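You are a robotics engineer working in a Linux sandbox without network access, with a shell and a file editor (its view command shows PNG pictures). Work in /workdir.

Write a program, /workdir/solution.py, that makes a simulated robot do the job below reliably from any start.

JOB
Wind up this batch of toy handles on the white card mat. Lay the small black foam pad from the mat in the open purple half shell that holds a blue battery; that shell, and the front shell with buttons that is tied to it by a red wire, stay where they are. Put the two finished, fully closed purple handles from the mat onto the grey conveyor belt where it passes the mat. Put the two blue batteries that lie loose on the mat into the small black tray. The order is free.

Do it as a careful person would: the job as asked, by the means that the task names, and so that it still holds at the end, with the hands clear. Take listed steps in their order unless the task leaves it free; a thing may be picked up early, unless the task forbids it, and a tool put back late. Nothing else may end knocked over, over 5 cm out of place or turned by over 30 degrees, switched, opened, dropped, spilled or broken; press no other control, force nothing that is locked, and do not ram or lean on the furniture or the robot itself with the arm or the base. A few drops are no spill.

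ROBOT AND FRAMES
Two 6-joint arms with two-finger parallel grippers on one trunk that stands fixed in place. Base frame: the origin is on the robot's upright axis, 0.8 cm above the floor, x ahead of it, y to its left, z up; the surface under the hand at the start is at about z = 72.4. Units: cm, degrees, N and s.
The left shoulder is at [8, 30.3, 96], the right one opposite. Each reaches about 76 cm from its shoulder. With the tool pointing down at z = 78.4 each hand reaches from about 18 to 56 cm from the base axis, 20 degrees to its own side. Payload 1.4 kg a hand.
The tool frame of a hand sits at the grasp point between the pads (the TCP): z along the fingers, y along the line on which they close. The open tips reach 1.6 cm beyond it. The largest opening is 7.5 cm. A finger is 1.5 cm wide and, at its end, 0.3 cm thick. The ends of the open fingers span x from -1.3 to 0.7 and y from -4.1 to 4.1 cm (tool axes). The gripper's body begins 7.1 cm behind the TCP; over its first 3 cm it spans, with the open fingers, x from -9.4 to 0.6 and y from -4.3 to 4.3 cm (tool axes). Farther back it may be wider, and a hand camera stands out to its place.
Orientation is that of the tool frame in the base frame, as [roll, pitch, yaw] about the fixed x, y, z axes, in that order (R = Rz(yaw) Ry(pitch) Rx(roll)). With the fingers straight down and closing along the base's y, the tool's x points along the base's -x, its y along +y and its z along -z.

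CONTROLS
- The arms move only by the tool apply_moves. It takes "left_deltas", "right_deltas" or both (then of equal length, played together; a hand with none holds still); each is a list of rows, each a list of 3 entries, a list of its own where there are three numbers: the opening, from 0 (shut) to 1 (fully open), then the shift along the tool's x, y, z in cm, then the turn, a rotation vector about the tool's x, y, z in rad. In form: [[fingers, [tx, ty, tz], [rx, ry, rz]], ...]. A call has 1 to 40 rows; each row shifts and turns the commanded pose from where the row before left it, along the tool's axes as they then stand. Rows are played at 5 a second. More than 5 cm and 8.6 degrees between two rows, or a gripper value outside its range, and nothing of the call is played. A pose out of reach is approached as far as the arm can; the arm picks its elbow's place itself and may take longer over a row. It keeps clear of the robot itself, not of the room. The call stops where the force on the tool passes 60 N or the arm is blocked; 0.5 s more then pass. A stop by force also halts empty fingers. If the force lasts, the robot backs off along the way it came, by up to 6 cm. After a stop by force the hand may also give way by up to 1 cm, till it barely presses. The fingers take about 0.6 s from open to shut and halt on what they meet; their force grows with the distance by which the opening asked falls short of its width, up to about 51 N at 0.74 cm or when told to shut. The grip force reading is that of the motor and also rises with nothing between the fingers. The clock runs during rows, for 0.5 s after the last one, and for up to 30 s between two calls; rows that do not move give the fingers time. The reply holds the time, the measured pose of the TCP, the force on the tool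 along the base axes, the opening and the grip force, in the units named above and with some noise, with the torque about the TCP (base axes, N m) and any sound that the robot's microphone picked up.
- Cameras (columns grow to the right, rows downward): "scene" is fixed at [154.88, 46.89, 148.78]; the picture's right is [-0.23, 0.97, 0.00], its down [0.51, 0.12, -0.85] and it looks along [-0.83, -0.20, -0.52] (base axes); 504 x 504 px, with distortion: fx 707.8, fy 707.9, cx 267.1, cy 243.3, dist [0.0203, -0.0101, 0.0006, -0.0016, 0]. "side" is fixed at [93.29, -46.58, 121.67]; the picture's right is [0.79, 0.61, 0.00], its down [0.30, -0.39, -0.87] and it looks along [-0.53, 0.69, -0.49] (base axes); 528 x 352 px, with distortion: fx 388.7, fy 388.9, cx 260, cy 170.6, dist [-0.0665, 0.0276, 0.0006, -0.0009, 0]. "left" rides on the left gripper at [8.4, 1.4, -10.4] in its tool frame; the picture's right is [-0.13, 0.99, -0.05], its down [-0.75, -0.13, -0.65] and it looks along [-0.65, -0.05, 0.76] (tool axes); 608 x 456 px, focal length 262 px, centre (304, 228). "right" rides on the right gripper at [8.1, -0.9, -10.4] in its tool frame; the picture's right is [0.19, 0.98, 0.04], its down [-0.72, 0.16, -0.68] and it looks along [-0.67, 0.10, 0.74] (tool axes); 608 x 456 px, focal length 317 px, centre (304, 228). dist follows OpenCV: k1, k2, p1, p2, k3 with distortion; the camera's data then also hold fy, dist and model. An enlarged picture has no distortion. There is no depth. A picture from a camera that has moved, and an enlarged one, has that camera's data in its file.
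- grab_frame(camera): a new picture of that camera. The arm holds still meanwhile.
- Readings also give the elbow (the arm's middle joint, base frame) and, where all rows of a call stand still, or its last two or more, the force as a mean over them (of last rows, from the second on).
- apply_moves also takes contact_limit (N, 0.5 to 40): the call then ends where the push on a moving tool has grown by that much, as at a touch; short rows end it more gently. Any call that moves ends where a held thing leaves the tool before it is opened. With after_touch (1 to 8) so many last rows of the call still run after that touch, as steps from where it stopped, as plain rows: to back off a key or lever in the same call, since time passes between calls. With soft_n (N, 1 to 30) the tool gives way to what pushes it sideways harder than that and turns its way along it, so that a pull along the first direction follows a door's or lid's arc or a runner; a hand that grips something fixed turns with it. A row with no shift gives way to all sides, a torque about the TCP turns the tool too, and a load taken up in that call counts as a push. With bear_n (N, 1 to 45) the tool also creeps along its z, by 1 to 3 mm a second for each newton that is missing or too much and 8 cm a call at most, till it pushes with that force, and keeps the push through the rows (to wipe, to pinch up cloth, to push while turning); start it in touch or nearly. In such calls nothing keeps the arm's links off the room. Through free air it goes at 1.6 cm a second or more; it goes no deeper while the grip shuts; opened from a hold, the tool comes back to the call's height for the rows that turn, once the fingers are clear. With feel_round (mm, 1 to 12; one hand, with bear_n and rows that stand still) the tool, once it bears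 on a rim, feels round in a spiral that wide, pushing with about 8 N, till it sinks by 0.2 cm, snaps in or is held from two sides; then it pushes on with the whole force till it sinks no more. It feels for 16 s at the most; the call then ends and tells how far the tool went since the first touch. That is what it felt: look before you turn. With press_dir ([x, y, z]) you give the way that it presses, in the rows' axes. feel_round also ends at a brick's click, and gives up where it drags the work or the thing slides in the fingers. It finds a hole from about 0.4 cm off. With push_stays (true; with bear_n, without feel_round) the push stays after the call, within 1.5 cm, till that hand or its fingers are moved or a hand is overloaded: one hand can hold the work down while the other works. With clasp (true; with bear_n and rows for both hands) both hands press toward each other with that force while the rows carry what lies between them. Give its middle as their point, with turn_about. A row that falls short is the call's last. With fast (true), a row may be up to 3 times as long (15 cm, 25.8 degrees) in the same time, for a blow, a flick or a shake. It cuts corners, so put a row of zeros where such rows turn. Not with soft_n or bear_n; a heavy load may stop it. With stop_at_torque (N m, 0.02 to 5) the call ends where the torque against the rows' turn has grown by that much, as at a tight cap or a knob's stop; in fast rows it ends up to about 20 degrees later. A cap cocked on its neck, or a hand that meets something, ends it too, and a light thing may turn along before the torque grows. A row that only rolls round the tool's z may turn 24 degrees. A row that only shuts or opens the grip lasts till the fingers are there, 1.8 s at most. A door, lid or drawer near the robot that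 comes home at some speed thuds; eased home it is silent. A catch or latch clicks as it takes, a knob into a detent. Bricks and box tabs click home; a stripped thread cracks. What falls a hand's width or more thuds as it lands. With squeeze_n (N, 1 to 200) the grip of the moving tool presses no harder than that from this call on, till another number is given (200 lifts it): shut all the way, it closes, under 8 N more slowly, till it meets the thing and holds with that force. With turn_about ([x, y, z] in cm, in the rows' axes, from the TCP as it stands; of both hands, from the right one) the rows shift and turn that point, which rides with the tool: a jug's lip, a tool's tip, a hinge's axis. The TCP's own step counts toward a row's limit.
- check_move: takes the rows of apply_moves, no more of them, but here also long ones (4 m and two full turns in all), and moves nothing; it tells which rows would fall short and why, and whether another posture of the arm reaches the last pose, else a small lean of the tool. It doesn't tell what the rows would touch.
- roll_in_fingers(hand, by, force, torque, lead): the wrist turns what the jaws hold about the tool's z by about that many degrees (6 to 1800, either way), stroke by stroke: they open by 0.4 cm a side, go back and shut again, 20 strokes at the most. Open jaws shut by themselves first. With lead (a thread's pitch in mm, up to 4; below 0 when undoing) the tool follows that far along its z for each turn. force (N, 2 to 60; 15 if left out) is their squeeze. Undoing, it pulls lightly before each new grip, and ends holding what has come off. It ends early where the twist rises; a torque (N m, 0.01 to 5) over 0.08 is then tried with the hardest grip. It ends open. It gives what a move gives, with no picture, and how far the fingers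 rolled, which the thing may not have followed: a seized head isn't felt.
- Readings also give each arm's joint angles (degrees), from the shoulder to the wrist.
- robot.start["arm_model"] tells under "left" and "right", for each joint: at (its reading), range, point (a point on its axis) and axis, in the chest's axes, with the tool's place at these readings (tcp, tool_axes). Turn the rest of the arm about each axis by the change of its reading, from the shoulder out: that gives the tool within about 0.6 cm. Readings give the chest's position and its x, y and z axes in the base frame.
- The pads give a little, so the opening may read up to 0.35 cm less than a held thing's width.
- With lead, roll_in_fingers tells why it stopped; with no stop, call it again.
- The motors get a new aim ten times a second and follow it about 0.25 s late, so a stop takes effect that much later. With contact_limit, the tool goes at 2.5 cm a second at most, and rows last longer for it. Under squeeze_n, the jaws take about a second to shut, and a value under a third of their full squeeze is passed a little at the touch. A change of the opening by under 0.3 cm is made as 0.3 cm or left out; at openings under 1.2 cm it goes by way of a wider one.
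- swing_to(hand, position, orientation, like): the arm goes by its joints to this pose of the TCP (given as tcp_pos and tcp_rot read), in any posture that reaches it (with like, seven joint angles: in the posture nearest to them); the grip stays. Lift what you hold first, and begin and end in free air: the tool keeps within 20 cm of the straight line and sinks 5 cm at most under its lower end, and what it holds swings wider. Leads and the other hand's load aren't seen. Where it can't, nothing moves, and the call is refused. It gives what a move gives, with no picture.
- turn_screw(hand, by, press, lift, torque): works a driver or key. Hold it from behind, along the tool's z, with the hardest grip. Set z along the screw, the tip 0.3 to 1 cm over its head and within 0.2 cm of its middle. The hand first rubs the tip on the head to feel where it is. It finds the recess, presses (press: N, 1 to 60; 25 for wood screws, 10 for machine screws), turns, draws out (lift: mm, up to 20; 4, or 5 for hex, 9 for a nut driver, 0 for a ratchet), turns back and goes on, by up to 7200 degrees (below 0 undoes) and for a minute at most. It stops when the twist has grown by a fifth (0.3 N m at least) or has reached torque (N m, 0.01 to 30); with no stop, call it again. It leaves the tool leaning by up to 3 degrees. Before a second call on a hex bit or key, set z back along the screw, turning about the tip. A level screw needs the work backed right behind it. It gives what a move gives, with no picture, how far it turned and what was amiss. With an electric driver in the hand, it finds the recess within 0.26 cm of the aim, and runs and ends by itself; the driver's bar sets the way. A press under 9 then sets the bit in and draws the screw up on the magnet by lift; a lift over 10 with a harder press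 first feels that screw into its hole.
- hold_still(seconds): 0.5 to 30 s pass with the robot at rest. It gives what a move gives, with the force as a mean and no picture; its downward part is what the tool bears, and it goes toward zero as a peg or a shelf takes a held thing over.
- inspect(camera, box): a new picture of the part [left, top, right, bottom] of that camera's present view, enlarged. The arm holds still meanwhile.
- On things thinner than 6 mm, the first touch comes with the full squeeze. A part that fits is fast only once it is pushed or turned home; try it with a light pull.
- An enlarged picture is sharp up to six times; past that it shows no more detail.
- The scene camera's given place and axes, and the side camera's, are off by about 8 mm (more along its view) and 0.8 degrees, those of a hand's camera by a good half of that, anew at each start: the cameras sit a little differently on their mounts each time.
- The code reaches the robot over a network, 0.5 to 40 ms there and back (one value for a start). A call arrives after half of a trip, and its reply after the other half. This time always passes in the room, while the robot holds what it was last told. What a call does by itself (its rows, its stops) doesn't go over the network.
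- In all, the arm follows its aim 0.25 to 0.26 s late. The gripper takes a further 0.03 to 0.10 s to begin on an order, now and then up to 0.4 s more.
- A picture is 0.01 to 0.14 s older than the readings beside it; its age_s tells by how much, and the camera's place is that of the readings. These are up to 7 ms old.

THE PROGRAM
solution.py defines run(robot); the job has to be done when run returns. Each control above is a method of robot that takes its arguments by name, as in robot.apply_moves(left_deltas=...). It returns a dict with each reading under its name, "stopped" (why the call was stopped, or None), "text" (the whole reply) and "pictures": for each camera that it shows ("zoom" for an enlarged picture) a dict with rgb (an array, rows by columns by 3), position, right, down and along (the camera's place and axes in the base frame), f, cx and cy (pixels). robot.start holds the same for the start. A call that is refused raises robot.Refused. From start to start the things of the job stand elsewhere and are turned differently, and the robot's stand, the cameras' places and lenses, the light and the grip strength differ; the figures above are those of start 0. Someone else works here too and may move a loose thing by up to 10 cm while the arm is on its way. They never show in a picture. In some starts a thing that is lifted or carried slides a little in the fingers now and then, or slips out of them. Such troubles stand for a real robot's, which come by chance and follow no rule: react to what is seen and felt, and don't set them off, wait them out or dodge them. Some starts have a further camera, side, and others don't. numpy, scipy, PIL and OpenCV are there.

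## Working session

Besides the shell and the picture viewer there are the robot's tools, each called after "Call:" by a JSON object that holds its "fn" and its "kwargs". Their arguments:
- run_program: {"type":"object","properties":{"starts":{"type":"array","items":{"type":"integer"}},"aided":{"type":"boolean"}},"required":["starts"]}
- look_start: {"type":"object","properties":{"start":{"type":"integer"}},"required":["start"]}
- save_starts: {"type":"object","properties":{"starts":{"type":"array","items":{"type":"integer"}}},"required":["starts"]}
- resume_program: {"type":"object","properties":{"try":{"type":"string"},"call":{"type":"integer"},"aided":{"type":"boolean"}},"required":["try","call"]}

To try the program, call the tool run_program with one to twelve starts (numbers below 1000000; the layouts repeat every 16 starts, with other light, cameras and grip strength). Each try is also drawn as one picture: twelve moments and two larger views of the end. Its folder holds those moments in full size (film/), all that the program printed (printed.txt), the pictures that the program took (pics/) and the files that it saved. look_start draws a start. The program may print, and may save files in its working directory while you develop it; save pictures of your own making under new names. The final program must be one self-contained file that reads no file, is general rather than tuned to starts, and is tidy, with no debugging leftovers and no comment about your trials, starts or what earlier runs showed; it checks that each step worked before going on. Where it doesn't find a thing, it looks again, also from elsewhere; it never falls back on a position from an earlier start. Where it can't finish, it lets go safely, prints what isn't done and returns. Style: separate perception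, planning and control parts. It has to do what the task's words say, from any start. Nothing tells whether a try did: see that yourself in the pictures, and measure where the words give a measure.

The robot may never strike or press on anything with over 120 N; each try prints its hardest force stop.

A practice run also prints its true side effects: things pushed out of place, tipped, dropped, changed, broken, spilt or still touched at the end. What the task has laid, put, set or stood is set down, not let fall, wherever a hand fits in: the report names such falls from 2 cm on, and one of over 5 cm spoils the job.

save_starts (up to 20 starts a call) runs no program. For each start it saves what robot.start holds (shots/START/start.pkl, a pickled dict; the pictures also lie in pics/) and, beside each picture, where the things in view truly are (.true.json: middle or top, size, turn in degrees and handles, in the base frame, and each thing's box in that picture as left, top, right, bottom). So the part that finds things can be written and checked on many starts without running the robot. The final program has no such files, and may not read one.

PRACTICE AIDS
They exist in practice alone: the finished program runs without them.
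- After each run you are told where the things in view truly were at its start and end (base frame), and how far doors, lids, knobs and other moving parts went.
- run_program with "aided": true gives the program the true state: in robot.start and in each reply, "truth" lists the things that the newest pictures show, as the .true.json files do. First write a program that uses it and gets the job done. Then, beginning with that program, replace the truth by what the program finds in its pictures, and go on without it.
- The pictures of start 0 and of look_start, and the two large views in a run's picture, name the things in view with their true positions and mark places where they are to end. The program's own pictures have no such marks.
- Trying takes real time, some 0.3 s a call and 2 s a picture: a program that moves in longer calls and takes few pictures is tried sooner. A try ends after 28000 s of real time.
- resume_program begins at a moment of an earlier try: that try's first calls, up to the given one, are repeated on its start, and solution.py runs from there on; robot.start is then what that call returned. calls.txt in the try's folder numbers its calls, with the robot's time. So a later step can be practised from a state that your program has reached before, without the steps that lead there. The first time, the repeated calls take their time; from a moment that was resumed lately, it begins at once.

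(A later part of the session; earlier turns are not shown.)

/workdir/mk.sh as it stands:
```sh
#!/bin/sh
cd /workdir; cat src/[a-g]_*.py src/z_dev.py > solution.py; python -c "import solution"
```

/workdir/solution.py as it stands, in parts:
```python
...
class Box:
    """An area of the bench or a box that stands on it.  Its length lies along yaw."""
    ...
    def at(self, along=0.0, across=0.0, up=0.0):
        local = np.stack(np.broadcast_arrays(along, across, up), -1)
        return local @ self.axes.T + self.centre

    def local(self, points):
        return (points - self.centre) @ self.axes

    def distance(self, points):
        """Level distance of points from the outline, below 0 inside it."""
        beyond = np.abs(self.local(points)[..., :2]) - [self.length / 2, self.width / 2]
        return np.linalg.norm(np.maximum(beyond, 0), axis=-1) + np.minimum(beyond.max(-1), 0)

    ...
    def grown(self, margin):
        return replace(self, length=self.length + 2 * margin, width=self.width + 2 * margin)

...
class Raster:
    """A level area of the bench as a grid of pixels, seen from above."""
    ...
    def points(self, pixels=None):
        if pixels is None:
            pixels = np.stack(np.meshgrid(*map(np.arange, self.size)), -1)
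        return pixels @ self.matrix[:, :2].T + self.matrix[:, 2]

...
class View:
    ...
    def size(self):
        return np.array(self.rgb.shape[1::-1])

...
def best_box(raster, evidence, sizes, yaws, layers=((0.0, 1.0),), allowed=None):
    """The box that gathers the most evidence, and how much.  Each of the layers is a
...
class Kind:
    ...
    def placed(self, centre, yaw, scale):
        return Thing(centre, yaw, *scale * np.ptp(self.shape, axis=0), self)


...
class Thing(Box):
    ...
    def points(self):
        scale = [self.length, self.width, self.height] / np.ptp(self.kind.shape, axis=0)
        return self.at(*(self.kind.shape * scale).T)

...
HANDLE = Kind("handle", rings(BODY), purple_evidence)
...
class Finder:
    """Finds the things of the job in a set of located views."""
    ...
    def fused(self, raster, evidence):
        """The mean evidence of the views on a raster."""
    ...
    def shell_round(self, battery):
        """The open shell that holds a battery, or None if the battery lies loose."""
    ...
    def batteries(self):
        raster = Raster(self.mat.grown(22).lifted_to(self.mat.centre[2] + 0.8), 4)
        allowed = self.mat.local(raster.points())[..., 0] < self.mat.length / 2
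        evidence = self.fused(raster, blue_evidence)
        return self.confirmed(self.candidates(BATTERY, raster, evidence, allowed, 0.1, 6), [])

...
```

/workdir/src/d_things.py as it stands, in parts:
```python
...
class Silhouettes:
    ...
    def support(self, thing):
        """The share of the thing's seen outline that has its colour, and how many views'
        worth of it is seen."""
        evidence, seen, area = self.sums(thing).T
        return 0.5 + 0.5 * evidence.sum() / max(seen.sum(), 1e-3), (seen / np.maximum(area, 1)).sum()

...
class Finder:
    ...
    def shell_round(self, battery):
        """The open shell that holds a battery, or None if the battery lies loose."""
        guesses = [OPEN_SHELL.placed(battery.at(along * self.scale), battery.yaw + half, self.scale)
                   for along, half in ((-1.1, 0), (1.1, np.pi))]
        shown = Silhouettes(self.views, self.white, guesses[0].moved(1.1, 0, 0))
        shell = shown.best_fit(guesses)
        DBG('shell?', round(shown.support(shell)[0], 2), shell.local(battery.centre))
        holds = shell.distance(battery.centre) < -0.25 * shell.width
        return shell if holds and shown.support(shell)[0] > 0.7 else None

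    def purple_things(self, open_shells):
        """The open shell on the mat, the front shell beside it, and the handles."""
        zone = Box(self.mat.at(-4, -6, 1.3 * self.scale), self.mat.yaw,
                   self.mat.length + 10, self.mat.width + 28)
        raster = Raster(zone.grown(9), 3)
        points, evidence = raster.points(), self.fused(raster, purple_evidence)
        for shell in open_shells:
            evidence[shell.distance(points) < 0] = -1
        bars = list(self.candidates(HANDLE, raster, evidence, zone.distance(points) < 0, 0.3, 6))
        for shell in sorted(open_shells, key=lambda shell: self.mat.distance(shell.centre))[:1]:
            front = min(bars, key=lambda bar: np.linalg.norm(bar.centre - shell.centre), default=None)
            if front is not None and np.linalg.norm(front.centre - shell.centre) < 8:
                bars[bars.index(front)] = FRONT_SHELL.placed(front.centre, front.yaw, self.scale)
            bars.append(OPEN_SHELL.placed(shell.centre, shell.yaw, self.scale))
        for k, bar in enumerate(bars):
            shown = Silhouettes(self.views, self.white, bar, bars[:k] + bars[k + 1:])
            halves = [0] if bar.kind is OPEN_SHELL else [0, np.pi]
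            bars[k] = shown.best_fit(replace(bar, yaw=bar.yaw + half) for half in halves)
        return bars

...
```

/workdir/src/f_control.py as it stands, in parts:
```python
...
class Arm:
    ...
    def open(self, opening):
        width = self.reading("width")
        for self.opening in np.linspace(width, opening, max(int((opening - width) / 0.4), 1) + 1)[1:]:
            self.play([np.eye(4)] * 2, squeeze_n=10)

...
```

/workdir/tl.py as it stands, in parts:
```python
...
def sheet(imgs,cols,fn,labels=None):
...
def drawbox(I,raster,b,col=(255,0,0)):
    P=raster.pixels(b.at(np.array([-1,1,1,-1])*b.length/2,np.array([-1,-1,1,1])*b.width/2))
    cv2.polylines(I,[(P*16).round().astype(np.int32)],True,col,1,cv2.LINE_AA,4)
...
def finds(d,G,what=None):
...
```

```bash
cd /workdir && export OMP_NUM_THREADS=1 OPENBLAS_NUM_THREADS=1 && cat > t28.py <<'E'
import sys,time;from tl import *
import solution as G
G.DBG=lambda *a: None
ims=[]
for d in sys.argv[1:]:
    r=next(finds('runs/'+d,G,'layout'));F=G.Finder(r,r.views)
    cells={b:F.shell_round(b) for b in F.batteries()};sh=[s for s in cells.values() if s]
    zone = G.Box(F.mat.at(-4, -6, 1.3 * F.scale), F.mat.yaw, F.mat.length + 10, F.mat.width + 28)
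    ra=G.Raster(zone.grown(9),3);ev=F.fused(ra,G.purple_evidence)
    I=u8(np.dstack([127+127*ev]*3))
    big=G.Raster(ra.area,9);I=cv2.resize(I,big.size,interpolation=0)
    for s in sh: drawbox(I,big,s)
    for t in r.things:
        if t.kind is G.FRONT_SHELL: drawbox(I,big,t,(0,255,0))
    ims.append(I[100:-100,50:-50])
sheet(ims,2,'view/s.png')
E
python t28.py 013_start2 013_start27 013_start13 013_start4
```

```text
(no output)
```

View /workdir/view/s.png

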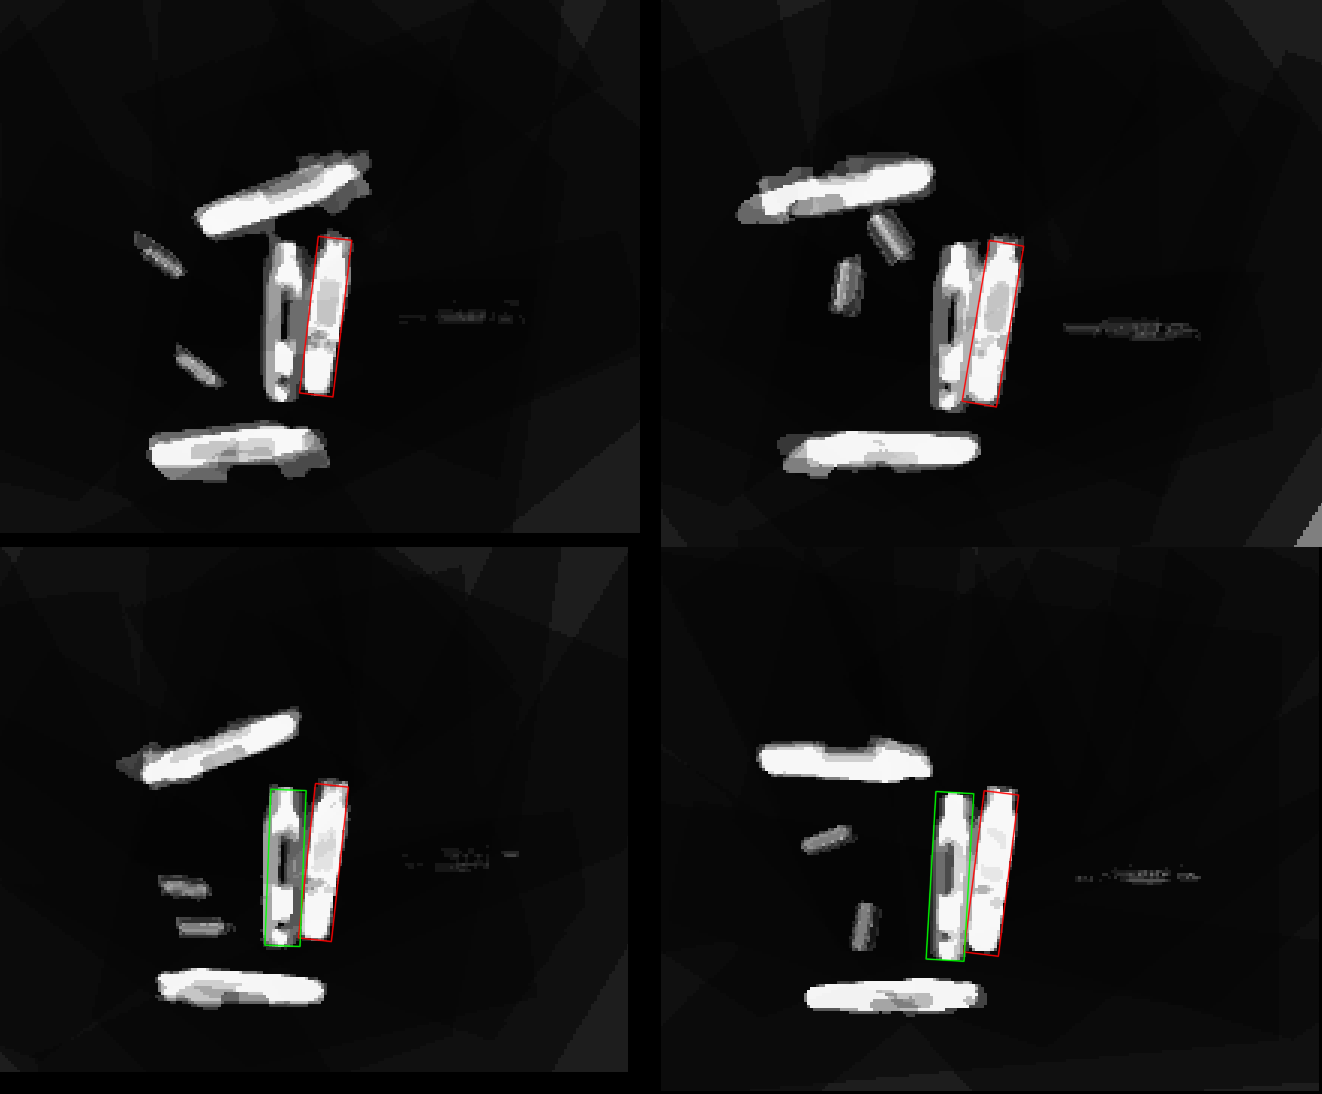

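```bash
cd /workdir && export OMP_NUM_THREADS=1 OPENBLAS_NUM_THREADS=1 && ls runs && cat > t29.py <<'E'
import sys,time;from tl import *
import solution as G
G.DBG=lambda *a: None
for d in sorted(glob.glob('runs/*')):
  if not os.path.exists(d+'/finder.pkl'): continue
  for r in finds(d,G,'layout'):
    F=G.Finder(r,r.views)
    cells={b:F.shell_round(b) for b in F.batteries()};sh=[s for s in cells.values() if s]
    zone = G.Box(F.mat.at(-4, -6, 1.3 * F.scale), F.mat.yaw, F.mat.length + 10, F.mat.width + 28)
    ra=G.Raster(zone.grown(9),3);ev=F.fused(ra,G.purple_evidence);P=ra.points()
    for s in sh: ev[s.distance(P)<0]=-1
    al=zone.distance(P)<0;o=[]
    model = G.HANDLE.placed(F.mat.centre, 0.0, F.scale);size = (0.95 * model.length, 0.85 * model.width)
    for _ in range(5):
        box,score=G.best_box(ra,ev,[size],np.arange(0,np.pi,1.4/size[0]),((0,1),),al)
        o.append(f"{score/size[0]/size[1]:.2f}{F.mat.local(box.centre)[:2].round().astype(int).tolist()}");D=box.distance(P);ev[D<.3]=-1;al[D<.3]=False
    print(d[5:],r.n,len(sh),*o,flush=True)
E
timeout 550 python t29.py
```

```text
002_start0
003_start0
004_start11
004_start4
005_start0
005_start1
005_start13
005_start14
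005_start15
005_start19
005_start2
005_start5
005_start6
005_start7
005_start8
005_start9
008_start0
009_start0
010_start0
011_start0
012_start0
012_start11
013_start13
013_start2
013_start27
013_start4
012_start0 29 1 0.81[-13, -12] 0.79[-12, 13] 0.54[-7, 0] -0.49[-12, 16] -0.58[-18, -2]
012_start0 155 1 0.92[-6, -23] 0.89[14, -23] 0.47[-7, 0] -0.38[-33, 14] -0.59[-6, -20]
012_start0 178 1 0.88[14, -23] 0.87[-6, -23] 0.50[-7, 0] -0.35[-33, 13] -0.60[15, -26]
012_start0 201 1 0.90[-6, -23] 0.87[14, -23] 0.52[-6, 0] -0.35[-33, 13] -0.64[3, -23]
012_start11 31 1 0.87[-20, -14] 0.81[-15, 14] 0.43[-8, 1] -0.58[29, -38] -0.68[29, -34]
012_start11 132 1 0.90[14, -32] 0.89[-17, -24] 0.42[-8, 1] -0.54[-33, 0] -0.58[29, -38]
012_start11 177 1 0.94[14, -32] 0.92[-16, -24] 0.40[-8, 1] -0.59[-33, 3] -0.64[29, -38]
012_start11 200 1 0.95[14, -32] 0.86[-16, -24] 0.40[-8, 0] -0.56[-33, 0] -0.60[29, -38]
012_start11 223 1 0.93[-16, -24] 0.93[14, -32] 0.35[-8, 1] -0.55[-33, 0] -0.56[-14, -22]
013_start13 32 1 0.70[-14, -13] 0.64[-12, 14] 0.31[-8, 0] -0.55[-35, 25] -0.68[-17, 9]
013_start13 158 1 0.86[-11, -23] 0.73[12, -25] 0.30[-8, 0] -0.40[-33, -5] -0.59[-35, 25]
013_start13 182 1 0.85[-11, -22] 0.69[12, -25] 0.39[-8, 0] -0.42[-33, -4] -0.53[-35, 25]
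013_start13 206 1 0.77[-11, -22] 0.69[12, -25] 0.31[-8, 0] -0.40[-33, -5] -0.55[-35, 25]
013_start2 31 1 0.66[-8, -14] 0.62[-14, 14] 0.25[-8, 0] -0.47[27, -38] -0.56[-12, 17]
013_start2 152 1 0.77[-15, -25] 0.72[14, -27] 0.28[-8, 0] -0.34[-32, -6] -0.46[28, -37]
013_start2 175 1 0.76[-14, -25] 0.71[14, -27] 0.27[-8, 0] -0.39[-32, 0] -0.47[28, -37]
013_start2 198 1 0.77[-14, -25] 0.71[14, -27] 0.27[-8, 0] -0.36[-32, -6] -0.43[17, -25]
013_start27 32 1 0.77[-15, 14] 0.72[-20, -15] 0.34[-8, 0] -0.28[29, 26] -0.59[-17, -9]
013_start27 136 1 0.96[-16, -25] 0.94[13, -29] 0.37[-8, 0] -0.28[29, 26] -0.40[-33, -1]
013_start27 182 1 0.96[-16, -25] 0.95[13, -29] 0.32[-8, 0] -0.28[29, 26] -0.42[-33, 2]
013_start27 206 1 0.97[-16, -25] 0.94[13, -29] 0.32[-8, 0] -0.28[29, 26] -0.41[-33, -1]
013_start27 230 1 0.94[-16, -25] 0.92[13, -29] 0.29[-8, 0] -0.28[29, 26] -0.42[-33, 2]
013_start4 29 1 0.70[-20, -12] 0.58[-15, 14] 0.47[-8, 0] -0.78[-19, 3] -0.81[-13, 26]
013_start4 107 1 0.79[7, -29] 0.64[-15, 14] 0.42[-8, 0] -0.48[-35, -3] -0.63[8, -33]
013_start4 148 1 0.97[-14, -29] 0.88[7, -29] 0.43[-8, 0] -0.48[-34, 3] -0.51[9, -32]
013_start4 190 1 0.95[-14, -29] 0.89[7, -29] 0.48[-8, 0] -0.48[-13, -33] -0.48[-34, 2]
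013_start4 211 1 0.92[-13, -29] 0.86[7, -29] 0.44[-8, 0] -0.50[-34, 0] -0.51[-12, -32]
013_start4 232 1 0.96[-14, -29] 0.89[7, -29] 0.53[-8, 0] -0.48[-13, -33] -0.48[-34, 0]
```

```bash
cd /workdir && python - <<'E'
import re
def sub(fn,a,b):
    s=open(fn).read();assert s.count(a)==1,(fn,a,s.count(a));open(fn,'w').write(s.replace(a,b))
sub('src/d_things.py',"shown.support(shell)[0] > 0.7 else","shown.support(shell)[0] > 0.6 else")
sub('src/d_things.py',"zone.distance(points) < 0, 0.3, 6))","zone.distance(points) < 0, 0.02, 6))")
E
./mk.sh
```

```text
(no output)
```

Call:
{"fn": "run_program", "kwargs": {"starts": [23,30,22,17,35,21,24,25], "aided": true}}

```text
start 23: the program ran to its end; ended at 704 s after 507 calls; force stops 0; side effects: handle/cap was pushed out of place; handle lead was pushed out of place; picture: runs/014_start23/film.png
truly, at the start (base frame, cm): foam pad middle [34.7, 61.6, 85.0]; toy handle number one middle [40.2, 49.0, 85.2], turned -41.0 degrees; finished handle number twelve middle [60.1, 48.0, 86.2], turned 30.0 degrees; conveyor belt top [67.3, 69.6, 84.1], turned -50.0 degrees; finished handle number fourteen middle [35.2, 31.9, 86.2], turned 44.0 degrees; spare battery middle [46.6, 29.5, 85.1], turned -109.0 degrees; small parts tray top [54.4, 15.2, 84.4], turned 41.0 degrees; spare battery middle [60.0, 38.8, 85.1], turned -39.0 degrees; crumpled wad of tape middle [46.2, 22.6, 84.5], turned -88.0 degrees; crumpled wad of tape middle [42.9, 20.4, 84.5], turned 25.0 degrees; finished handle number fourteen minus button middle [36.7, 30.3, 87.9], slid to -0.0 (shut 0.0, open 0.1); finished handle number fourteen plus button middle [35.7, 31.3, 88.1], slid to -0.0 (shut 0.0, open 0.1); finished handle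 number fourteen mode button middle [34.7, 32.3, 88.2], slid to -0.0 (shut 0.0, open 0.1); small parts tray middle [54.4, 15.2, 85.2], turned 41.0 degrees; finished handle number fourteen power button middle [33.6, 33.5, 88.3], slid to -0.0 (shut 0.0, open 0.1); toy handle number one minus button middle [41.5, 43.7, 86.6], slid to -0.0 (shut 0.0, open 0.1)
truly, at the end (base frame, cm): foam pad middle [47.4, 58.3, 85.2]; toy handle number one middle [51.4, 65.4, 85.1], turned -10.0 degrees; finished handle number twelve middle [43.2, 78.6, 86.0], turned -145.0 degrees; conveyor belt top [67.3, 69.6, 84.1], turned -50.0 degrees; finished handle number fourteen middle [64.0, 56.6, 85.9], turned -140.0 degrees; spare battery middle [47.1, 30.0, 85.2], turned -109.0 degrees; small parts tray top [56.3, 11.0, 84.4], turned 39.0 degrees; spare battery middle [56.5, 9.9, 85.2], turned -127.0 degrees; flat strip of tape middle [22.7, 42.3, 84.4], turned -18.0 degrees; card mat top [37.5, 51.1, 84.4], turned -48.0 degrees; crumpled wad of tape middle [8.2, 64.4, 89.9], turned 22.0 degrees; flat strip of tape middle [10.3, 62.3, 84.4], turned -65.0 degrees; crumpled wad of tape middle [43.0, 20.5, 84.5], turned 25.0 degrees; crumpled wad of tape middle [46.2, 22.7, 84.5], turned -88.0 degrees; padded hammer middle [28.1, 70.3, 86.1], turned 40.0 degrees; battery middle [51.7, 66.7, 85.5], turned -10.0 degrees
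truly, parts that move: finished handle number fourteen minus button slides from 0 (shut) to 1 (open) mm: -0 at the start, -0 to -0 on the way, -0 at the end; finished handle number fourteen plus button slides from 0 (shut) to 1 (open) mm: -0 at the start, -0 to 0.6 on the way, -0 at the end; finished handle number fourteen mode button slides from 0 (shut) to 1 (open) mm: -0 at the start, -0 to -0 on the way, -0 at the end; finished handle number fourteen power button slides from 0 (shut) to 1 (open) mm: -0 at the start, -0 to -0 on the way, -0 at the end; toy handle number one minus button slides from 0 (shut) to 1 (open) mm: -0 at the start, -0 to -0 on the way, -0 at the end; toy handle number one plus button slides from 0 (shut) to 1 (open) mm: -0 at the start, -0 to 1.1 on the way, -0 at the end; toy handle number one mode button slides from 0 (shut) to 1 (open) mm: -0 at the start, -0 to 1.1 on the way, -0 at the end; toy handle number one power button slides from 0 (shut) to 1 (open) mm: -0 at the start, -0 to -0 on the way, -0 at the end
Looking again: the tray isn't where it was expected.
Looking again: the battery isn't where it was expected.
Looking again: the handle isn't where it was expected.
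Looking again: the open shell isn't where it was expected.
Looking again: no way was found to move the foam pad.
Looking again: the battery isn't where it was expected.
Looking again: the battery isn't where it was expected.
Looking again: no way was found to move the foam pad.
Looking again: no way was found to move the foam pad.
Looking again: the battery isn't where it was expected.
Looking again: the battery isn't where it was expected.
Looking again: no way was found to move the foam pad.
Looking again: no way was found to move the foam pad.
Looking again: the battery isn't where it was expected.
Looking again: no way was found to move the foam pad.
Not done: 1 x battery not seen at its goal.
Not done: 1 x foam pad not seen at its goal.

start 30: the program ran to its end; ended at 511 s after 334 calls; force stops 0; side effects: none; picture: runs/014_start30/film.png
truly, at the start (base frame, cm): foam pad middle [50.6, 37.5, 84.1]; toy handle number one middle [47.8, 24.0, 84.3], turned -77.0 degrees; finished handle number twelve middle [33.4, 17.3, 85.4], turned -173.0 degrees; conveyor belt top [81.9, 25.1, 83.3], turned -85.0 degrees; finished handle number fourteen middle [61.5, 13.2, 85.4], turned 177.0 degrees; spare battery middle [41.9, 6.7, 84.3], turned 106.0 degrees; small parts tray top [50.4, -6.9, 83.6], turned -89.0 degrees; spare battery middle [53.0, 10.5, 84.3], turned 92.0 degrees; spare back shell middle [47.5, -26.7, 84.4], turned 97.0 degrees; shell tray middle [49.0, -28.5, 85.8], turned -83.0 degrees; spare back shell middle [48.2, -35.3, 84.4], turned 96.0 degrees; cracked back shell middle [50.5, -30.8, 84.4], turned -83.0 degrees; spare back shell middle [49.8, -22.1, 84.4], turned -83.0 degrees; finished handle number twelve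 minus button middle [33.1, 19.5, 87.1], slid to -0.0 (shut 0.0, open 0.1); finished handle number twelve plus button middle [33.3, 18.1, 87.2], slid to -0.0 (shut 0.0, open 0.1); finished handle number twelve mode button middle [33.5, 16.7, 87.3], slid to -0.0 (shut 0.0, open 0.1)
truly, at the end (base frame, cm): foam pad middle [42.6, 22.7, 85.4]; toy handle number one middle [47.8, 24.0, 84.3], turned -76.0 degrees; finished handle number twelve middle [72.1, 17.3, 85.1], turned -175.0 degrees; conveyor belt top [81.9, 25.1, 83.3], turned -85.0 degrees; finished handle number fourteen middle [69.0, 43.2, 85.1], turned -174.0 degrees; spare battery middle [41.9, 6.7, 84.3], turned 106.0 degrees; small parts tray top [50.4, -6.9, 83.6], turned -89.0 degrees; spare battery middle [53.0, 10.5, 84.3], turned 92.0 degrees; crumpled wad of tape middle [30.7, 55.1, 89.0], turned -13.0 degrees; flat strip of tape middle [31.1, 52.1, 83.6], turned -100.0 degrees; flat strip of tape middle [29.5, 28.6, 83.6], turned -53.0 degrees; spare back shell middle [48.2, -35.3, 84.4], turned 96.0 degrees; start button middle [55.6, -47.3, 90.6], slid to -0.0 (shut 0.0, open 0.4); stop button middle [55.9, -51.6, 90.6], slid to -0.0 (shut 0.0, open 0.4); shell tray middle [49.0, -28.5, 85.8], turned -83.0 degrees; cracked back shell middle [50.5, -30.8, 84.4], turned -83.0 degrees
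truly, parts that move: finished handle number twelve minus button slides from 0 (shut) to 1 (open) mm: -0 at the start, -0 to -0 on the way, -0 at the end; finished handle number twelve plus button slides from 0 (shut) to 1 (open) mm: -0 at the start, -0 to -0 on the way, -0 at the end; finished handle number twelve mode button slides from 0 (shut) to 1 (open) mm: -0 at the start, -0 to -0 on the way, -0 at the end; start button slides from 0 (shut) to 4 (open) mm: -0 at the start, -0 to -0 on the way, -0 at the end; stop button slides from 0 (shut) to 4 (open) mm: -0 at the start, -0 to -0 on the way, -0 at the end; toy handle number one minus button slides from 0 (shut) to 1 (open) mm: -0 at the start, -0 to -0 on the way, -0 at the end; toy handle number one plus button slides from 0 (shut) to 1 (open) mm: -0 at the start, -0 to -0 on the way, -0 at the end; toy handle number one mode button slides from 0 (shut) to 1 (open) mm: -0 at the start, -0 to -0 on the way, -0 at the end
Looking again: the battery isn't where it was expected.
Looking again: the battery isn't where it was expected.
Looking again: the battery isn't where it was expected.
Looking again: the battery isn't where it was expected.
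Looking again: the battery isn't where it was expected.
Looking again: the battery isn't where it was expected.
Looking again: the battery isn't where it was expected.
Not done: 2 x battery not seen at its goal.

start 22: the program ran to its end; ended at 494 s after 331 calls; force stops 0; side effects: none; picture: runs/014_start22/film.png
truly, at the start (base frame, cm): foam pad middle [47.9, 21.6, 81.7]; toy handle number one middle [45.1, 8.7, 81.9], turned -77.0 degrees; finished handle number twelve middle [59.5, -5.3, 82.9], turned 5.0 degrees; conveyor belt top [77.8, 9.5, 80.9], turned -86.0 degrees; finished handle number fourteen middle [32.5, -3.9, 82.9], turned 5.0 degrees; spare battery middle [44.5, -9.2, 81.8], turned 121.0 degrees; small parts tray top [49.4, -21.0, 81.2], turned 95.0 degrees; spare battery middle [54.0, -6.0, 81.8], turned 170.0 degrees; finished handle number fourteen minus button middle [32.7, -6.0, 84.6], slid to -0.0 (shut 0.0, open 0.1); finished handle number fourteen plus button middle [32.6, -4.6, 84.7], slid to -0.0 (shut 0.0, open 0.1); crumpled wad of tape middle [31.2, -15.2, 81.2], turned -11.0 degrees; finished handle number fourteen power button middle [32.3, -1.7, 84.9], slid to -0.0 (shut 0.0, open 0.1); finished handle number fourteen mode button middle [32.5, -3.3, 84.8], slid to -0.0 (shut 0.0, open 0.1); crumpled wad of tape middle [34.9, -15.3, 81.3], turned -124.0 degrees; flat strip of tape middle [27.6, 13.2, 81.2], turned -54.0 degrees; toy handle number one minus button middle [43.2, 3.8, 83.3], slid to -0.0 (shut 0.0, open 0.1)
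truly, at the end (base frame, cm): foam pad middle [40.4, 7.5, 83.0]; toy handle number one middle [45.1, 8.7, 81.9], turned -78.0 degrees; finished handle number twelve middle [71.0, -2.5, 82.6], turned 6.0 degrees; conveyor belt top [77.8, 9.5, 80.9], turned -86.0 degrees; finished handle number fourteen middle [32.5, -3.9, 82.9], turned 5.0 degrees; spare battery middle [52.0, -20.9, 81.9], turned 120.0 degrees; small parts tray top [49.4, -21.0, 81.2], turned 95.0 degrees; spare battery middle [47.5, -21.3, 81.9], turned 126.0 degrees; crumpled wad of tape middle [28.9, 38.7, 86.4], turned -14.0 degrees; flat strip of tape middle [29.3, 35.8, 81.2], turned -101.0 degrees; foam tray middle [42.1, 52.0, 83.6], turned -83.0 degrees; spare back shell middle [44.4, -40.7, 81.9], turned 91.0 degrees; spare back shell middle [44.4, -49.0, 81.9], turned 91.0 degrees; shell tray middle [45.7, -42.6, 83.3], turned -89.0 degrees; cracked back shell middle [47.0, -44.9, 81.9], turned -89.0 degrees; round parts dish middle [40.8, 64.5, 86.9], turned -86.0 degrees
truly, parts that move: finished handle number fourteen minus button slides from 0 (shut) to 1 (open) mm: -0 at the start, -0 to -0 on the way, -0 at the end; finished handle number fourteen plus button slides from 0 (shut) to 1 (open) mm: -0 at the start, -0 to -0 on the way, -0 at the end; finished handle number fourteen power button slides from 0 (shut) to 1 (open) mm: -0 at the start, -0 to -0 on the way, -0 at the end; finished handle number fourteen mode button slides from 0 (shut) to 1 (open) mm: -0 at the start, -0 to -0 on the way, -0 at the end; toy handle number one minus button slides from 0 (shut) to 1 (open) mm: -0 at the start, -0 to -0 on the way, -0 at the end; toy handle number one plus button slides from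 0 (shut) to 1 (open) mm: -0 at the start, -0 to -0 on the way, -0 at the end; toy handle number one mode button slides from 0 (shut) to 1 (open) mm: -0 at the start, -0 to -0 on the way, -0 at the end; toy handle number one power button slides from 0 (shut) to 1 (open) mm: -0 at the start, -0 to -0 on the way, -0 at the end
Looking again: the handle didn't stay at its goal.
Looking again: no way was found to move the handle.
Looking again: no way was found to move the handle.
Looking again: no way was found to move the handle.
Looking again: no way was found to move the handle.
Looking again: no way was found to move the handle.
Looking again: no way was found to move the handle.
Not done: 2 x handle not seen at its goal.

start 17: the program ran to its end; ended at 262 s after 156 calls; force stops 0; side effects: none; picture: runs/014_start17/film.png
truly, at the start (base frame, cm): foam pad middle [41.7, 25.3, 75.3]; toy handle number one middle [37.1, 14.0, 75.5], turned -87.0 degrees; finished handle number twelve middle [24.4, 4.9, 76.4], turned -176.0 degrees; conveyor belt top [66.9, 9.6, 74.5], turned -96.0 degrees; finished handle number fourteen middle [48.8, 4.0, 76.4], turned 161.0 degrees; spare battery middle [36.4, 2.1, 75.4], turned -132.0 degrees; small parts tray top [34.6, -12.8, 74.8], turned -99.0 degrees; spare battery middle [29.4, 5.2, 75.4], turned -5.0 degrees; battery middle [38.2, 14.0, 75.8], turned -87.0 degrees; card mat top [36.7, 16.9, 74.8], turned -94.0 degrees; battery lead middle [34.4, 12.0, 75.7]; toy handle number one plus button middle [35.9, 9.9, 76.8], slid to -0.0 (shut 0.0, open 0.1); toy handle number one minus button middle [34.6, 9.9, 76.8], slid to -0.0 (shut 0.0, open 0.1); toy handle number one mode button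 middle [37.1, 9.8, 76.9], slid to -0.0 (shut 0.0, open 0.1); toy handle number one power button middle [38.6, 9.8, 76.9], slid to -0.0 (shut 0.0, open 0.1); front shell middle [36.4, 9.8, 75.9], turned -91.0 degrees
truly, at the end (base frame, cm): foam pad middle [32.7, 13.6, 76.5]; toy handle number one middle [37.1, 13.9, 75.5], turned -86.0 degrees; finished handle number twelve middle [59.8, 29.3, 76.2], turned 174.0 degrees; conveyor belt top [66.9, 9.6, 74.5], turned -96.0 degrees; finished handle number fourteen middle [59.3, 9.2, 76.2], turned 175.0 degrees; spare battery middle [37.3, -13.2, 75.5], turned -134.0 degrees; small parts tray top [34.6, -12.8, 74.8], turned -99.0 degrees; spare battery middle [32.9, -12.5, 75.5], turned 58.0 degrees; start button middle [32.9, -49.3, 81.0], slid to -0.0 (shut 0.0, open 0.4); crumpled wad of tape middle [27.0, 43.7, 79.6], turned -24.0 degrees; stop button middle [32.5, -53.1, 81.0], slid to -0.0 (shut 0.0, open 0.4); speed dial middle [32.0, -58.3, 81.5], turned to 0.0 degrees (shut -90.0, open 90.0); reset button middle [37.0, -56.9, 81.0], slid to -0.0 (shut 0.0, open 0.4); direction switch middle [31.5, -63.0, 81.5], turned to -30.0 degrees (shut -30.0, open 30.0); flat strip of tape middle [26.9, 41.0, 74.8], turned -111.0 degrees; spare back shell middle [28.0, -38.3, 75.5], turned 84.0 degrees
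truly, parts that move: toy handle number one plus button slides from 0 (shut) to 1 (open) mm: -0 at the start, -0 to -0 on the way, -0 at the end; toy handle number one minus button slides from 0 (shut) to 1 (open) mm: -0 at the start, -0 to -0 on the way, -0 at the end; toy handle number one mode button slides from 0 (shut) to 1 (open) mm: -0 at the start, -0 to -0 on the way, -0 at the end; toy handle number one power button slides from 0 (shut) to 1 (open) mm: -0 at the start, -0 to -0 on the way, -0 at the end; finished handle number twelve power button slides from 0 (shut) to 1 (open) mm: -0 at the start, -0 to -0 on the way, -0 at the end; finished handle number twelve mode button slides from 0 (shut) to 1 (open) mm: -0 at the start, -0 to -0 on the way, -0 at the end; finished handle number twelve plus button slides from 0 (shut) to 1 (open) mm: -0 at the start, -0 to -0 on the way, -0 at the end; finished handle number twelve minus button slides from 0 (shut) to 1 (open) mm: -0 at the start, -0 to -0 on the way, -0 at the end

start 35: the program ran to its end; ended at 787 s after 508 calls; force stops 0; side effects: hammer was pushed out of place; picture: runs/014_start35/film.png
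truly, at the start (base frame, cm): foam pad middle [42.4, 31.4, 72.3]; toy handle number one middle [39.0, 20.0, 72.5], turned -82.0 degrees; finished handle number twelve middle [25.6, 14.8, 73.4], turned 11.0 degrees; conveyor belt top [68.3, 18.4, 71.6], turned -90.0 degrees; finished handle number fourteen middle [51.4, 8.7, 73.4], turned -4.0 degrees; spare battery middle [34.3, 8.5, 72.5], turned -24.0 degrees; small parts tray top [40.9, -6.3, 71.9], turned -89.0 degrees; spare battery middle [33.8, 2.8, 72.5], turned -51.0 degrees; wire tool rest middle [41.7, -13.7, 74.3], turned -89.0 degrees; finished handle number twelve power button middle [25.2, 16.8, 75.2], slid to -0.0 (shut 0.0, open 0.1); small parts tray middle [40.9, -6.3, 72.5], turned -89.0 degrees; card mat top [38.3, 22.8, 71.8], turned -89.0 degrees; flat strip of tape middle [23.6, 25.3, 71.9], turned -58.0 degrees; crumpled wad of tape middle [28.1, -0.6, 72.0], turned -128.0 degrees; battery middle [40.0, 20.2, 72.9], turned -82.0 degrees; finished handle number twelve mode button middle [25.4, 15.4, 75.1], slid to -0.0 (shut 0.0, open 0.1)
truly, at the end (base frame, cm): foam pad middle [43.3, 30.1, 72.3]; toy handle number one middle [39.0, 20.1, 72.5], turned -82.0 degrees; finished handle number twelve middle [56.6, 33.6, 74.3], turned -177.0 degrees; conveyor belt top [68.3, 18.4, 71.6], turned -90.0 degrees; finished handle number fourteen middle [59.9, 12.9, 73.2], turned 8.0 degrees; spare battery middle [38.2, -6.3, 72.5], turned -53.0 degrees; small parts tray top [40.9, -6.3, 71.9], turned -89.0 degrees; spare battery middle [42.7, -6.4, 72.5], turned -72.0 degrees; stop button middle [40.2, -45.4, 77.9], slid to -0.0 (shut 0.0, open 0.4); start button middle [40.3, -41.8, 77.9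], slid to -0.0 (shut 0.0, open 0.4); crumpled wad of tape middle [26.6, 48.0, 76.6], turned -18.0 degrees; speed dial middle [40.2, -50.5, 78.4], turned to 0.0 degrees (shut -90.0, open 90.0); direction switch middle [40.2, -55.1, 78.4], turned to -30.0 degrees (shut -30.0, open 30.0); reset button middle [44.9, -48.7, 77.9], slid to -0.0 (shut 0.0, open 0.4); main switch middle [40.1, -59.7, 78.4], turned to 45.0 degrees (shut -45.0, open 45.0); flat strip of tape middle [26.7, 45.4, 71.9], turned -105.0 degrees
truly, parts that move: finished handle number twelve power button slides from 0 (shut) to 1 (open) mm: -0 at the start, -0 to 0.9 on the way, -0 at the end; finished handle number twelve mode button slides from 0 (shut) to 1 (open) mm: -0 at the start, -0 to 0.4 on the way, -0 at the end; stop button slides from 0 (shut) to 4 (open) mm: -0 at the start, -0 to -0 on the way, -0 at the end; start button slides from 0 (shut) to 4 (open) mm: -0 at the start, -0 to -0 on the way, -0 at the end; speed dial turns from -90 (shut) to 90 (open) degrees: 0 at the start, 0 to 0 on the way, 0 at the end; direction switch turns from -30 (shut) to 30 (open) degrees: -30 at the start, -30 to -30 on the way, -30 at the end; reset button slides from 0 (shut) to 4 (open) mm: -0 at the start, -0 to -0 on the way, -0 at the end; main switch turns from -45 (shut) to 45 (open) degrees: 45 at the start, 45 to 45 on the way, 45 at the end
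Looking again: the battery isn't where it was expected.
Looking again: the handle isn't where it was expected.
Looking again: the foam pad isn't where it was expected.
Looking again: the foam pad isn't where it was expected.
Looking again: the foam pad isn't where it was expected.
Looking again: the foam pad isn't where it was expected.
Looking again: no way was found to move the battery.
Looking again: the foam pad isn't where it was expected.
Looking again: the foam pad isn't where it was expected.
Looking again: the foam pad isn't where it was expected.
Looking again: no way was found to move the battery.
Not done: 2 x battery not seen at its goal.
Not done: 1 x foam pad not seen at its goal.

start 21: the program ran to its end; ended at 269 s after 155 calls; force stops 0; side effects: none; picture: runs/014_start21/film.png
truly, at the start (base frame, cm): foam pad middle [44.9, 25.0, 74.6]; toy handle number one middle [40.2, 13.9, 74.7], turned -88.0 degrees; finished handle number twelve middle [26.9, 6.4, 75.6], turned 2.0 degrees; conveyor belt top [69.6, 9.1, 73.8], turned -97.0 degrees; finished handle number fourteen middle [51.8, 0.2, 75.6], turned 5.0 degrees; spare battery middle [32.6, -4.6, 74.7], turned 157.0 degrees; small parts tray top [28.1, -12.5, 74.1], turned 81.0 degrees; spare battery middle [35.5, 4.9, 74.7], turned -5.0 degrees; toy handle number one minus button middle [37.6, 9.9, 76.0], slid to -0.0 (shut 0.0, open 0.1); toy handle number one plus button middle [38.9, 9.8, 76.1], slid to -0.0 (shut 0.0, open 0.1); battery lead middle [37.5, 12.0, 75.0]; finished handle number twelve minus button middle [27.0, 4.5, 77.1], slid to -0.0 (shut 0.0, open 0.1); battery middle [41.3, 13.9, 75.1], turned -88.0 degrees; finished handle number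 twelve power button middle [26.9, 8.4, 77.5], slid to -0.0 (shut 0.0, open 0.1); toy handle number one mode button middle [40.1, 9.8, 76.1], slid to -0.0 (shut 0.0, open 0.1); card mat top [39.8, 16.8, 74.0], turned -95.0 degrees
truly, at the end (base frame, cm): foam pad middle [35.8, 13.7, 75.7]; toy handle number one middle [40.2, 13.9, 74.7], turned -88.0 degrees; finished handle number twelve middle [62.7, 28.6, 75.4], turned -6.0 degrees; conveyor belt top [69.6, 9.1, 73.8], turned -97.0 degrees; finished handle number fourteen middle [62.7, 9.6, 75.4], turned -6.0 degrees; spare battery middle [26.5, -11.7, 74.7], turned 92.0 degrees; small parts tray top [28.1, -12.5, 74.1], turned 81.0 degrees; spare battery middle [29.5, -13.0, 74.7], turned -76.0 degrees; crumpled wad of tape middle [30.7, 43.4, 78.8], turned -25.0 degrees; start button middle [34.9, -48.6, 80.2], slid to -0.0 (shut 0.0, open 0.4); stop button middle [34.5, -52.3, 80.2], slid to -0.0 (shut 0.0, open 0.4); speed dial middle [33.9, -57.4, 80.7], turned to 0.0 degrees (shut -90.0, open 90.0); reset button middle [38.9, -56.1, 80.2], slid to -0.0 (shut 0.0, open 0.4); direction switch middle [33.4, -62.0, 80.7], turned to -30.0 degrees (shut -30.0, open 30.0); flat strip of tape middle [30.6, 40.8, 74.1], turned -112.0 degrees; spare back shell middle [30.3, -37.2, 74.8], turned 74.0 degrees
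truly, parts that move: toy handle number one minus button slides from 0 (shut) to 1 (open) mm: -0 at the start, -0 to -0 on the way, -0 at the end; toy handle number one plus button slides from 0 (shut) to 1 (open) mm: -0 at the start, -0 to -0 on the way, -0 at the end; finished handle number twelve minus button slides from 0 (shut) to 1 (open) mm: -0 at the start, -0 to -0 on the way, -0 at the end; finished handle number twelve power button slides from 0 (shut) to 1 (open) mm: -0 at the start, -0 to -0 on the way, -0 at the end; toy handle number one mode button slides from 0 (shut) to 1 (open) mm: -0 at the start, -0 to -0 on the way, -0 at the end; finished handle number twelve plus button slides from 0 (shut) to 1 (open) mm: -0 at the start, -0 to -0 on the way, -0 at the end; finished handle number twelve mode button slides from 0 (shut) to 1 (open) mm: -0 at the start, -0 to -0 on the way, -0 at the end; start button slides from 0 (shut) to 4 (open) mm: -0 at the start, -0 to -0 on the way, -0 at the end

start 24: the program ran to its end; ended at 538 s after 410 calls; force stops 0; side effects: none; picture: runs/014_start24/film.png
truly, at the start (base frame, cm): foam pad middle [44.7, 33.6, 82.8]; toy handle number one middle [41.2, 20.5, 83.0], turned -80.0 degrees; finished handle number twelve middle [28.1, 8.4, 84.0], turned -172.0 degrees; conveyor belt top [74.6, 19.7, 82.0], turned -89.0 degrees; finished handle number fourteen middle [54.8, 5.9, 84.0], turned -170.0 degrees; spare battery middle [47.8, 7.0, 82.9], turned -78.0 degrees; small parts tray top [35.0, -10.8, 82.3], turned -86.0 degrees; spare battery middle [39.6, 10.6, 83.0], turned -23.0 degrees; finished handle number twelve minus button middle [27.8, 10.5, 85.7], slid to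 -0.0 (shut 0.0, open 0.1); finished handle number twelve plus button middle [28.0, 9.2, 85.8], slid to -0.0 (shut 0.0, open 0.1); finished handle number twelve power button middle [28.4, 6.2, 86.1], slid to -0.0 (shut 0.0, open 0.1); finished handle number twelve mode button middle [28.2, 7.8, 85.9], slid to -0.0 (shut 0.0, open 0.1); crumpled wad of tape middle [25.8, -3.0, 82.3], turned -14.0 degrees; crumpled wad of tape middle [29.7, -3.3, 82.4], turned -127.0 degrees; toy handle number one minus button middle [39.0, 15.7, 84.4], slid to -0.0 (shut 0.0, open 0.1); flat strip of tape middle [23.7, 26.1, 82.3], turned -57.0 degrees
truly, at the end (base frame, cm): foam pad middle [36.3, 19.6, 84.2]; toy handle number one middle [41.3, 20.5, 83.0], turned -80.0 degrees; finished handle number twelve middle [65.3, 37.5, 83.8], turned -177.0 degrees; conveyor belt top [74.6, 19.7, 82.0], turned -89.0 degrees; finished handle number fourteen middle [64.4, 14.7, 83.8], turned -178.0 degrees; spare battery middle [32.2, -11.4, 83.0], turned -51.0 degrees; small parts tray top [35.0, -10.8, 82.3], turned -86.0 degrees; spare battery middle [38.1, -11.0, 83.0], turned -53.0 degrees; flat strip of tape middle [26.5, 48.9, 82.3], turned -104.0 degrees; start button middle [44.9, -49.6, 89.1], slid to -0.0 (shut 0.0, open 0.4); stop button middle [45.0, -53.8, 89.1], slid to -0.0 (shut 0.0, open 0.4); spare back shell middle [38.2, -37.8, 83.1], turned 92.0 degrees; speed dial middle [45.1, -59.5, 89.7], turned to 0.0 degrees (shut -90.0, open 90.0); cracked back shell middle [40.8, -33.6, 83.0], turned -87.0 degrees; shell tray middle [39.4, -31.3, 84.4], turned -87.0 degrees; spare back shell middle [38.1, -29.4, 83.0], turned 93.0 degrees
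truly, parts that move: finished handle number twelve minus button slides from 0 (shut) to 1 (open) mm: -0 at the start, -0 to -0 on the way, -0 at the end; finished handle number twelve plus button slides from 0 (shut) to 1 (open) mm: -0 at the start, -0 to -0 on the way, -0 at the end; finished handle number twelve power button slides from 0 (shut) to 1 (open) mm: -0 at the start, -0 to -0 on the way, -0 at the end; finished handle number twelve mode button slides from 0 (shut) to 1 (open) mm: -0 at the start, -0 to -0 on the way, -0 at the end; toy handle number one minus button slides from 0 (shut) to 1 (open) mm: -0 at the start, -0 to -0 on the way, -0 at the end; start button slides from 0 (shut) to 4 (open) mm: -0 at the start, -0 to -0 on the way, -0 at the end; stop button slides from 0 (shut) to 4 (open) mm: -0 at the start, -0 to -0 on the way, -0 at the end; speed dial turns from -90 (shut) to 90 (open) degrees: 0 at the start, 0 to 0 on the way, 0 at the end
Looking again: no way was found to move the battery.
Looking again: no way was found to move the battery.
Looking again: no way was found to move the battery.
Looking again: no way was found to move the battery.
Looking again: no way was found to move the battery.
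Looking again: no way was found to move the battery.
Looking again: no way was found to move the battery.
Not done: 2 x battery not seen at its goal.

start 25: the program ran to its end; ended at 306 s after 187 calls; force stops 0; side effects: none; picture: runs/014_start25/film.png
truly, at the start (base frame, cm): foam pad middle [48.1, 33.4, 83.4]; toy handle number one middle [43.3, 20.6, 83.6], turned -85.0 degrees; finished handle number twelve middle [56.0, 11.2, 84.6], turned -179.0 degrees; conveyor belt top [76.7, 16.5, 82.5], turned -94.0 degrees; finished handle number fourteen middle [28.2, 10.8, 84.6], turned -7.0 degrees; spare battery middle [47.2, 4.5, 83.5], turned -160.0 degrees; small parts tray top [42.5, -9.2, 82.8], turned -87.0 degrees; spare battery middle [37.9, 8.6, 83.5], turned -24.0 degrees; shell tray middle [35.8, -31.9, 85.0], turned -94.0 degrees; spare back shell middle [37.8, -25.8, 83.6], turned -94.0 degrees; spare back shell middle [34.7, -29.8, 83.6], turned 86.0 degrees; cracked back shell middle [36.9, -34.4, 83.6], turned -94.0 degrees; spare back shell middle [33.8, -38.3, 83.6], turned 85.0 degrees; wire tool rest middle [43.9, -18.1, 85.4], turned -92.0 degrees; finished handle number fourteen power button middle [28.5, 13.1, 86.7], slid to -0.0 (shut 0.0, open 0.1); finished handle number fourteen mode button middle [28.3, 11.5, 86.5], slid to -0.0 (shut 0.0, open 0.1)
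truly, at the end (base frame, cm): foam pad middle [38.7, 20.2, 84.7]; toy handle number one middle [43.3, 20.7, 83.6], turned -86.0 degrees; finished handle number twelve middle [67.4, 38.2, 84.3], turned 177.0 degrees; conveyor belt top [76.7, 16.5, 82.5], turned -94.0 degrees; finished handle number fourteen middle [72.4, 15.9, 84.3], turned 169.0 degrees; spare battery middle [40.5, -9.7, 83.5], turned 131.0 degrees; small parts tray top [42.5, -9.2, 82.8], turned -87.0 degrees; spare battery middle [44.6, -9.6, 83.5], turned -65.0 degrees; crumpled wad of tape middle [31.3, 53.5, 88.2], turned -22.0 degrees; start button middle [40.1, -50.1, 89.7], slid to -0.0 (shut 0.0, open 0.4); stop button middle [39.8, -54.3, 89.7], slid to -0.0 (shut 0.0, open 0.4); spare back shell middle [33.8, -38.3, 83.6], turned 85.0 degrees; speed dial middle [39.4, -60.0, 90.3], turned to 0.0 degrees (shut -90.0, open 90.0); cracked back shell middle [36.9, -34.4, 83.6], turned -94.0 degrees; flat strip of tape middle [26.2, 27.9, 82.8], turned -62.0 degrees; shell tray middle [35.8, -31.9, 85.0], turned -94.0 degrees
truly, parts that move: finished handle number fourteen power button slides from 0 (shut) to 1 (open) mm: -0 at the start, -0 to -0 on the way, -0 at the end; finished handle number fourteen mode button slides from 0 (shut) to 1 (open) mm: -0 at the start, -0 to -0 on the way, -0 at the end; finished handle number fourteen plus button slides from 0 (shut) to 1 (open) mm: -0 at the start, -0 to -0 on the way, -0 at the end; toy handle number one minus button slides from 0 (shut) to 1 (open) mm: -0 at the start, -0 to -0 on the way, -0 at the end; toy handle number one plus button slides from 0 (shut) to 1 (open) mm: -0 at the start, -0 to -0 on the way, -0 at the end; toy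 handle number one mode button slides from 0 (shut) to 1 (open) mm: -0 at the start, -0 to -0 on the way, -0 at the end; toy handle number one power button slides from 0 (shut) to 1 (open) mm: -0 at the start, -0 to -0 on the way, -0 at the end; finished handle number fourteen minus button slides from 0 (shut) to 1 (open) mm: -0 at the start, -0 to -0 on the way, -0 at the end
Looking again: the handle isn't where it was expected.
```

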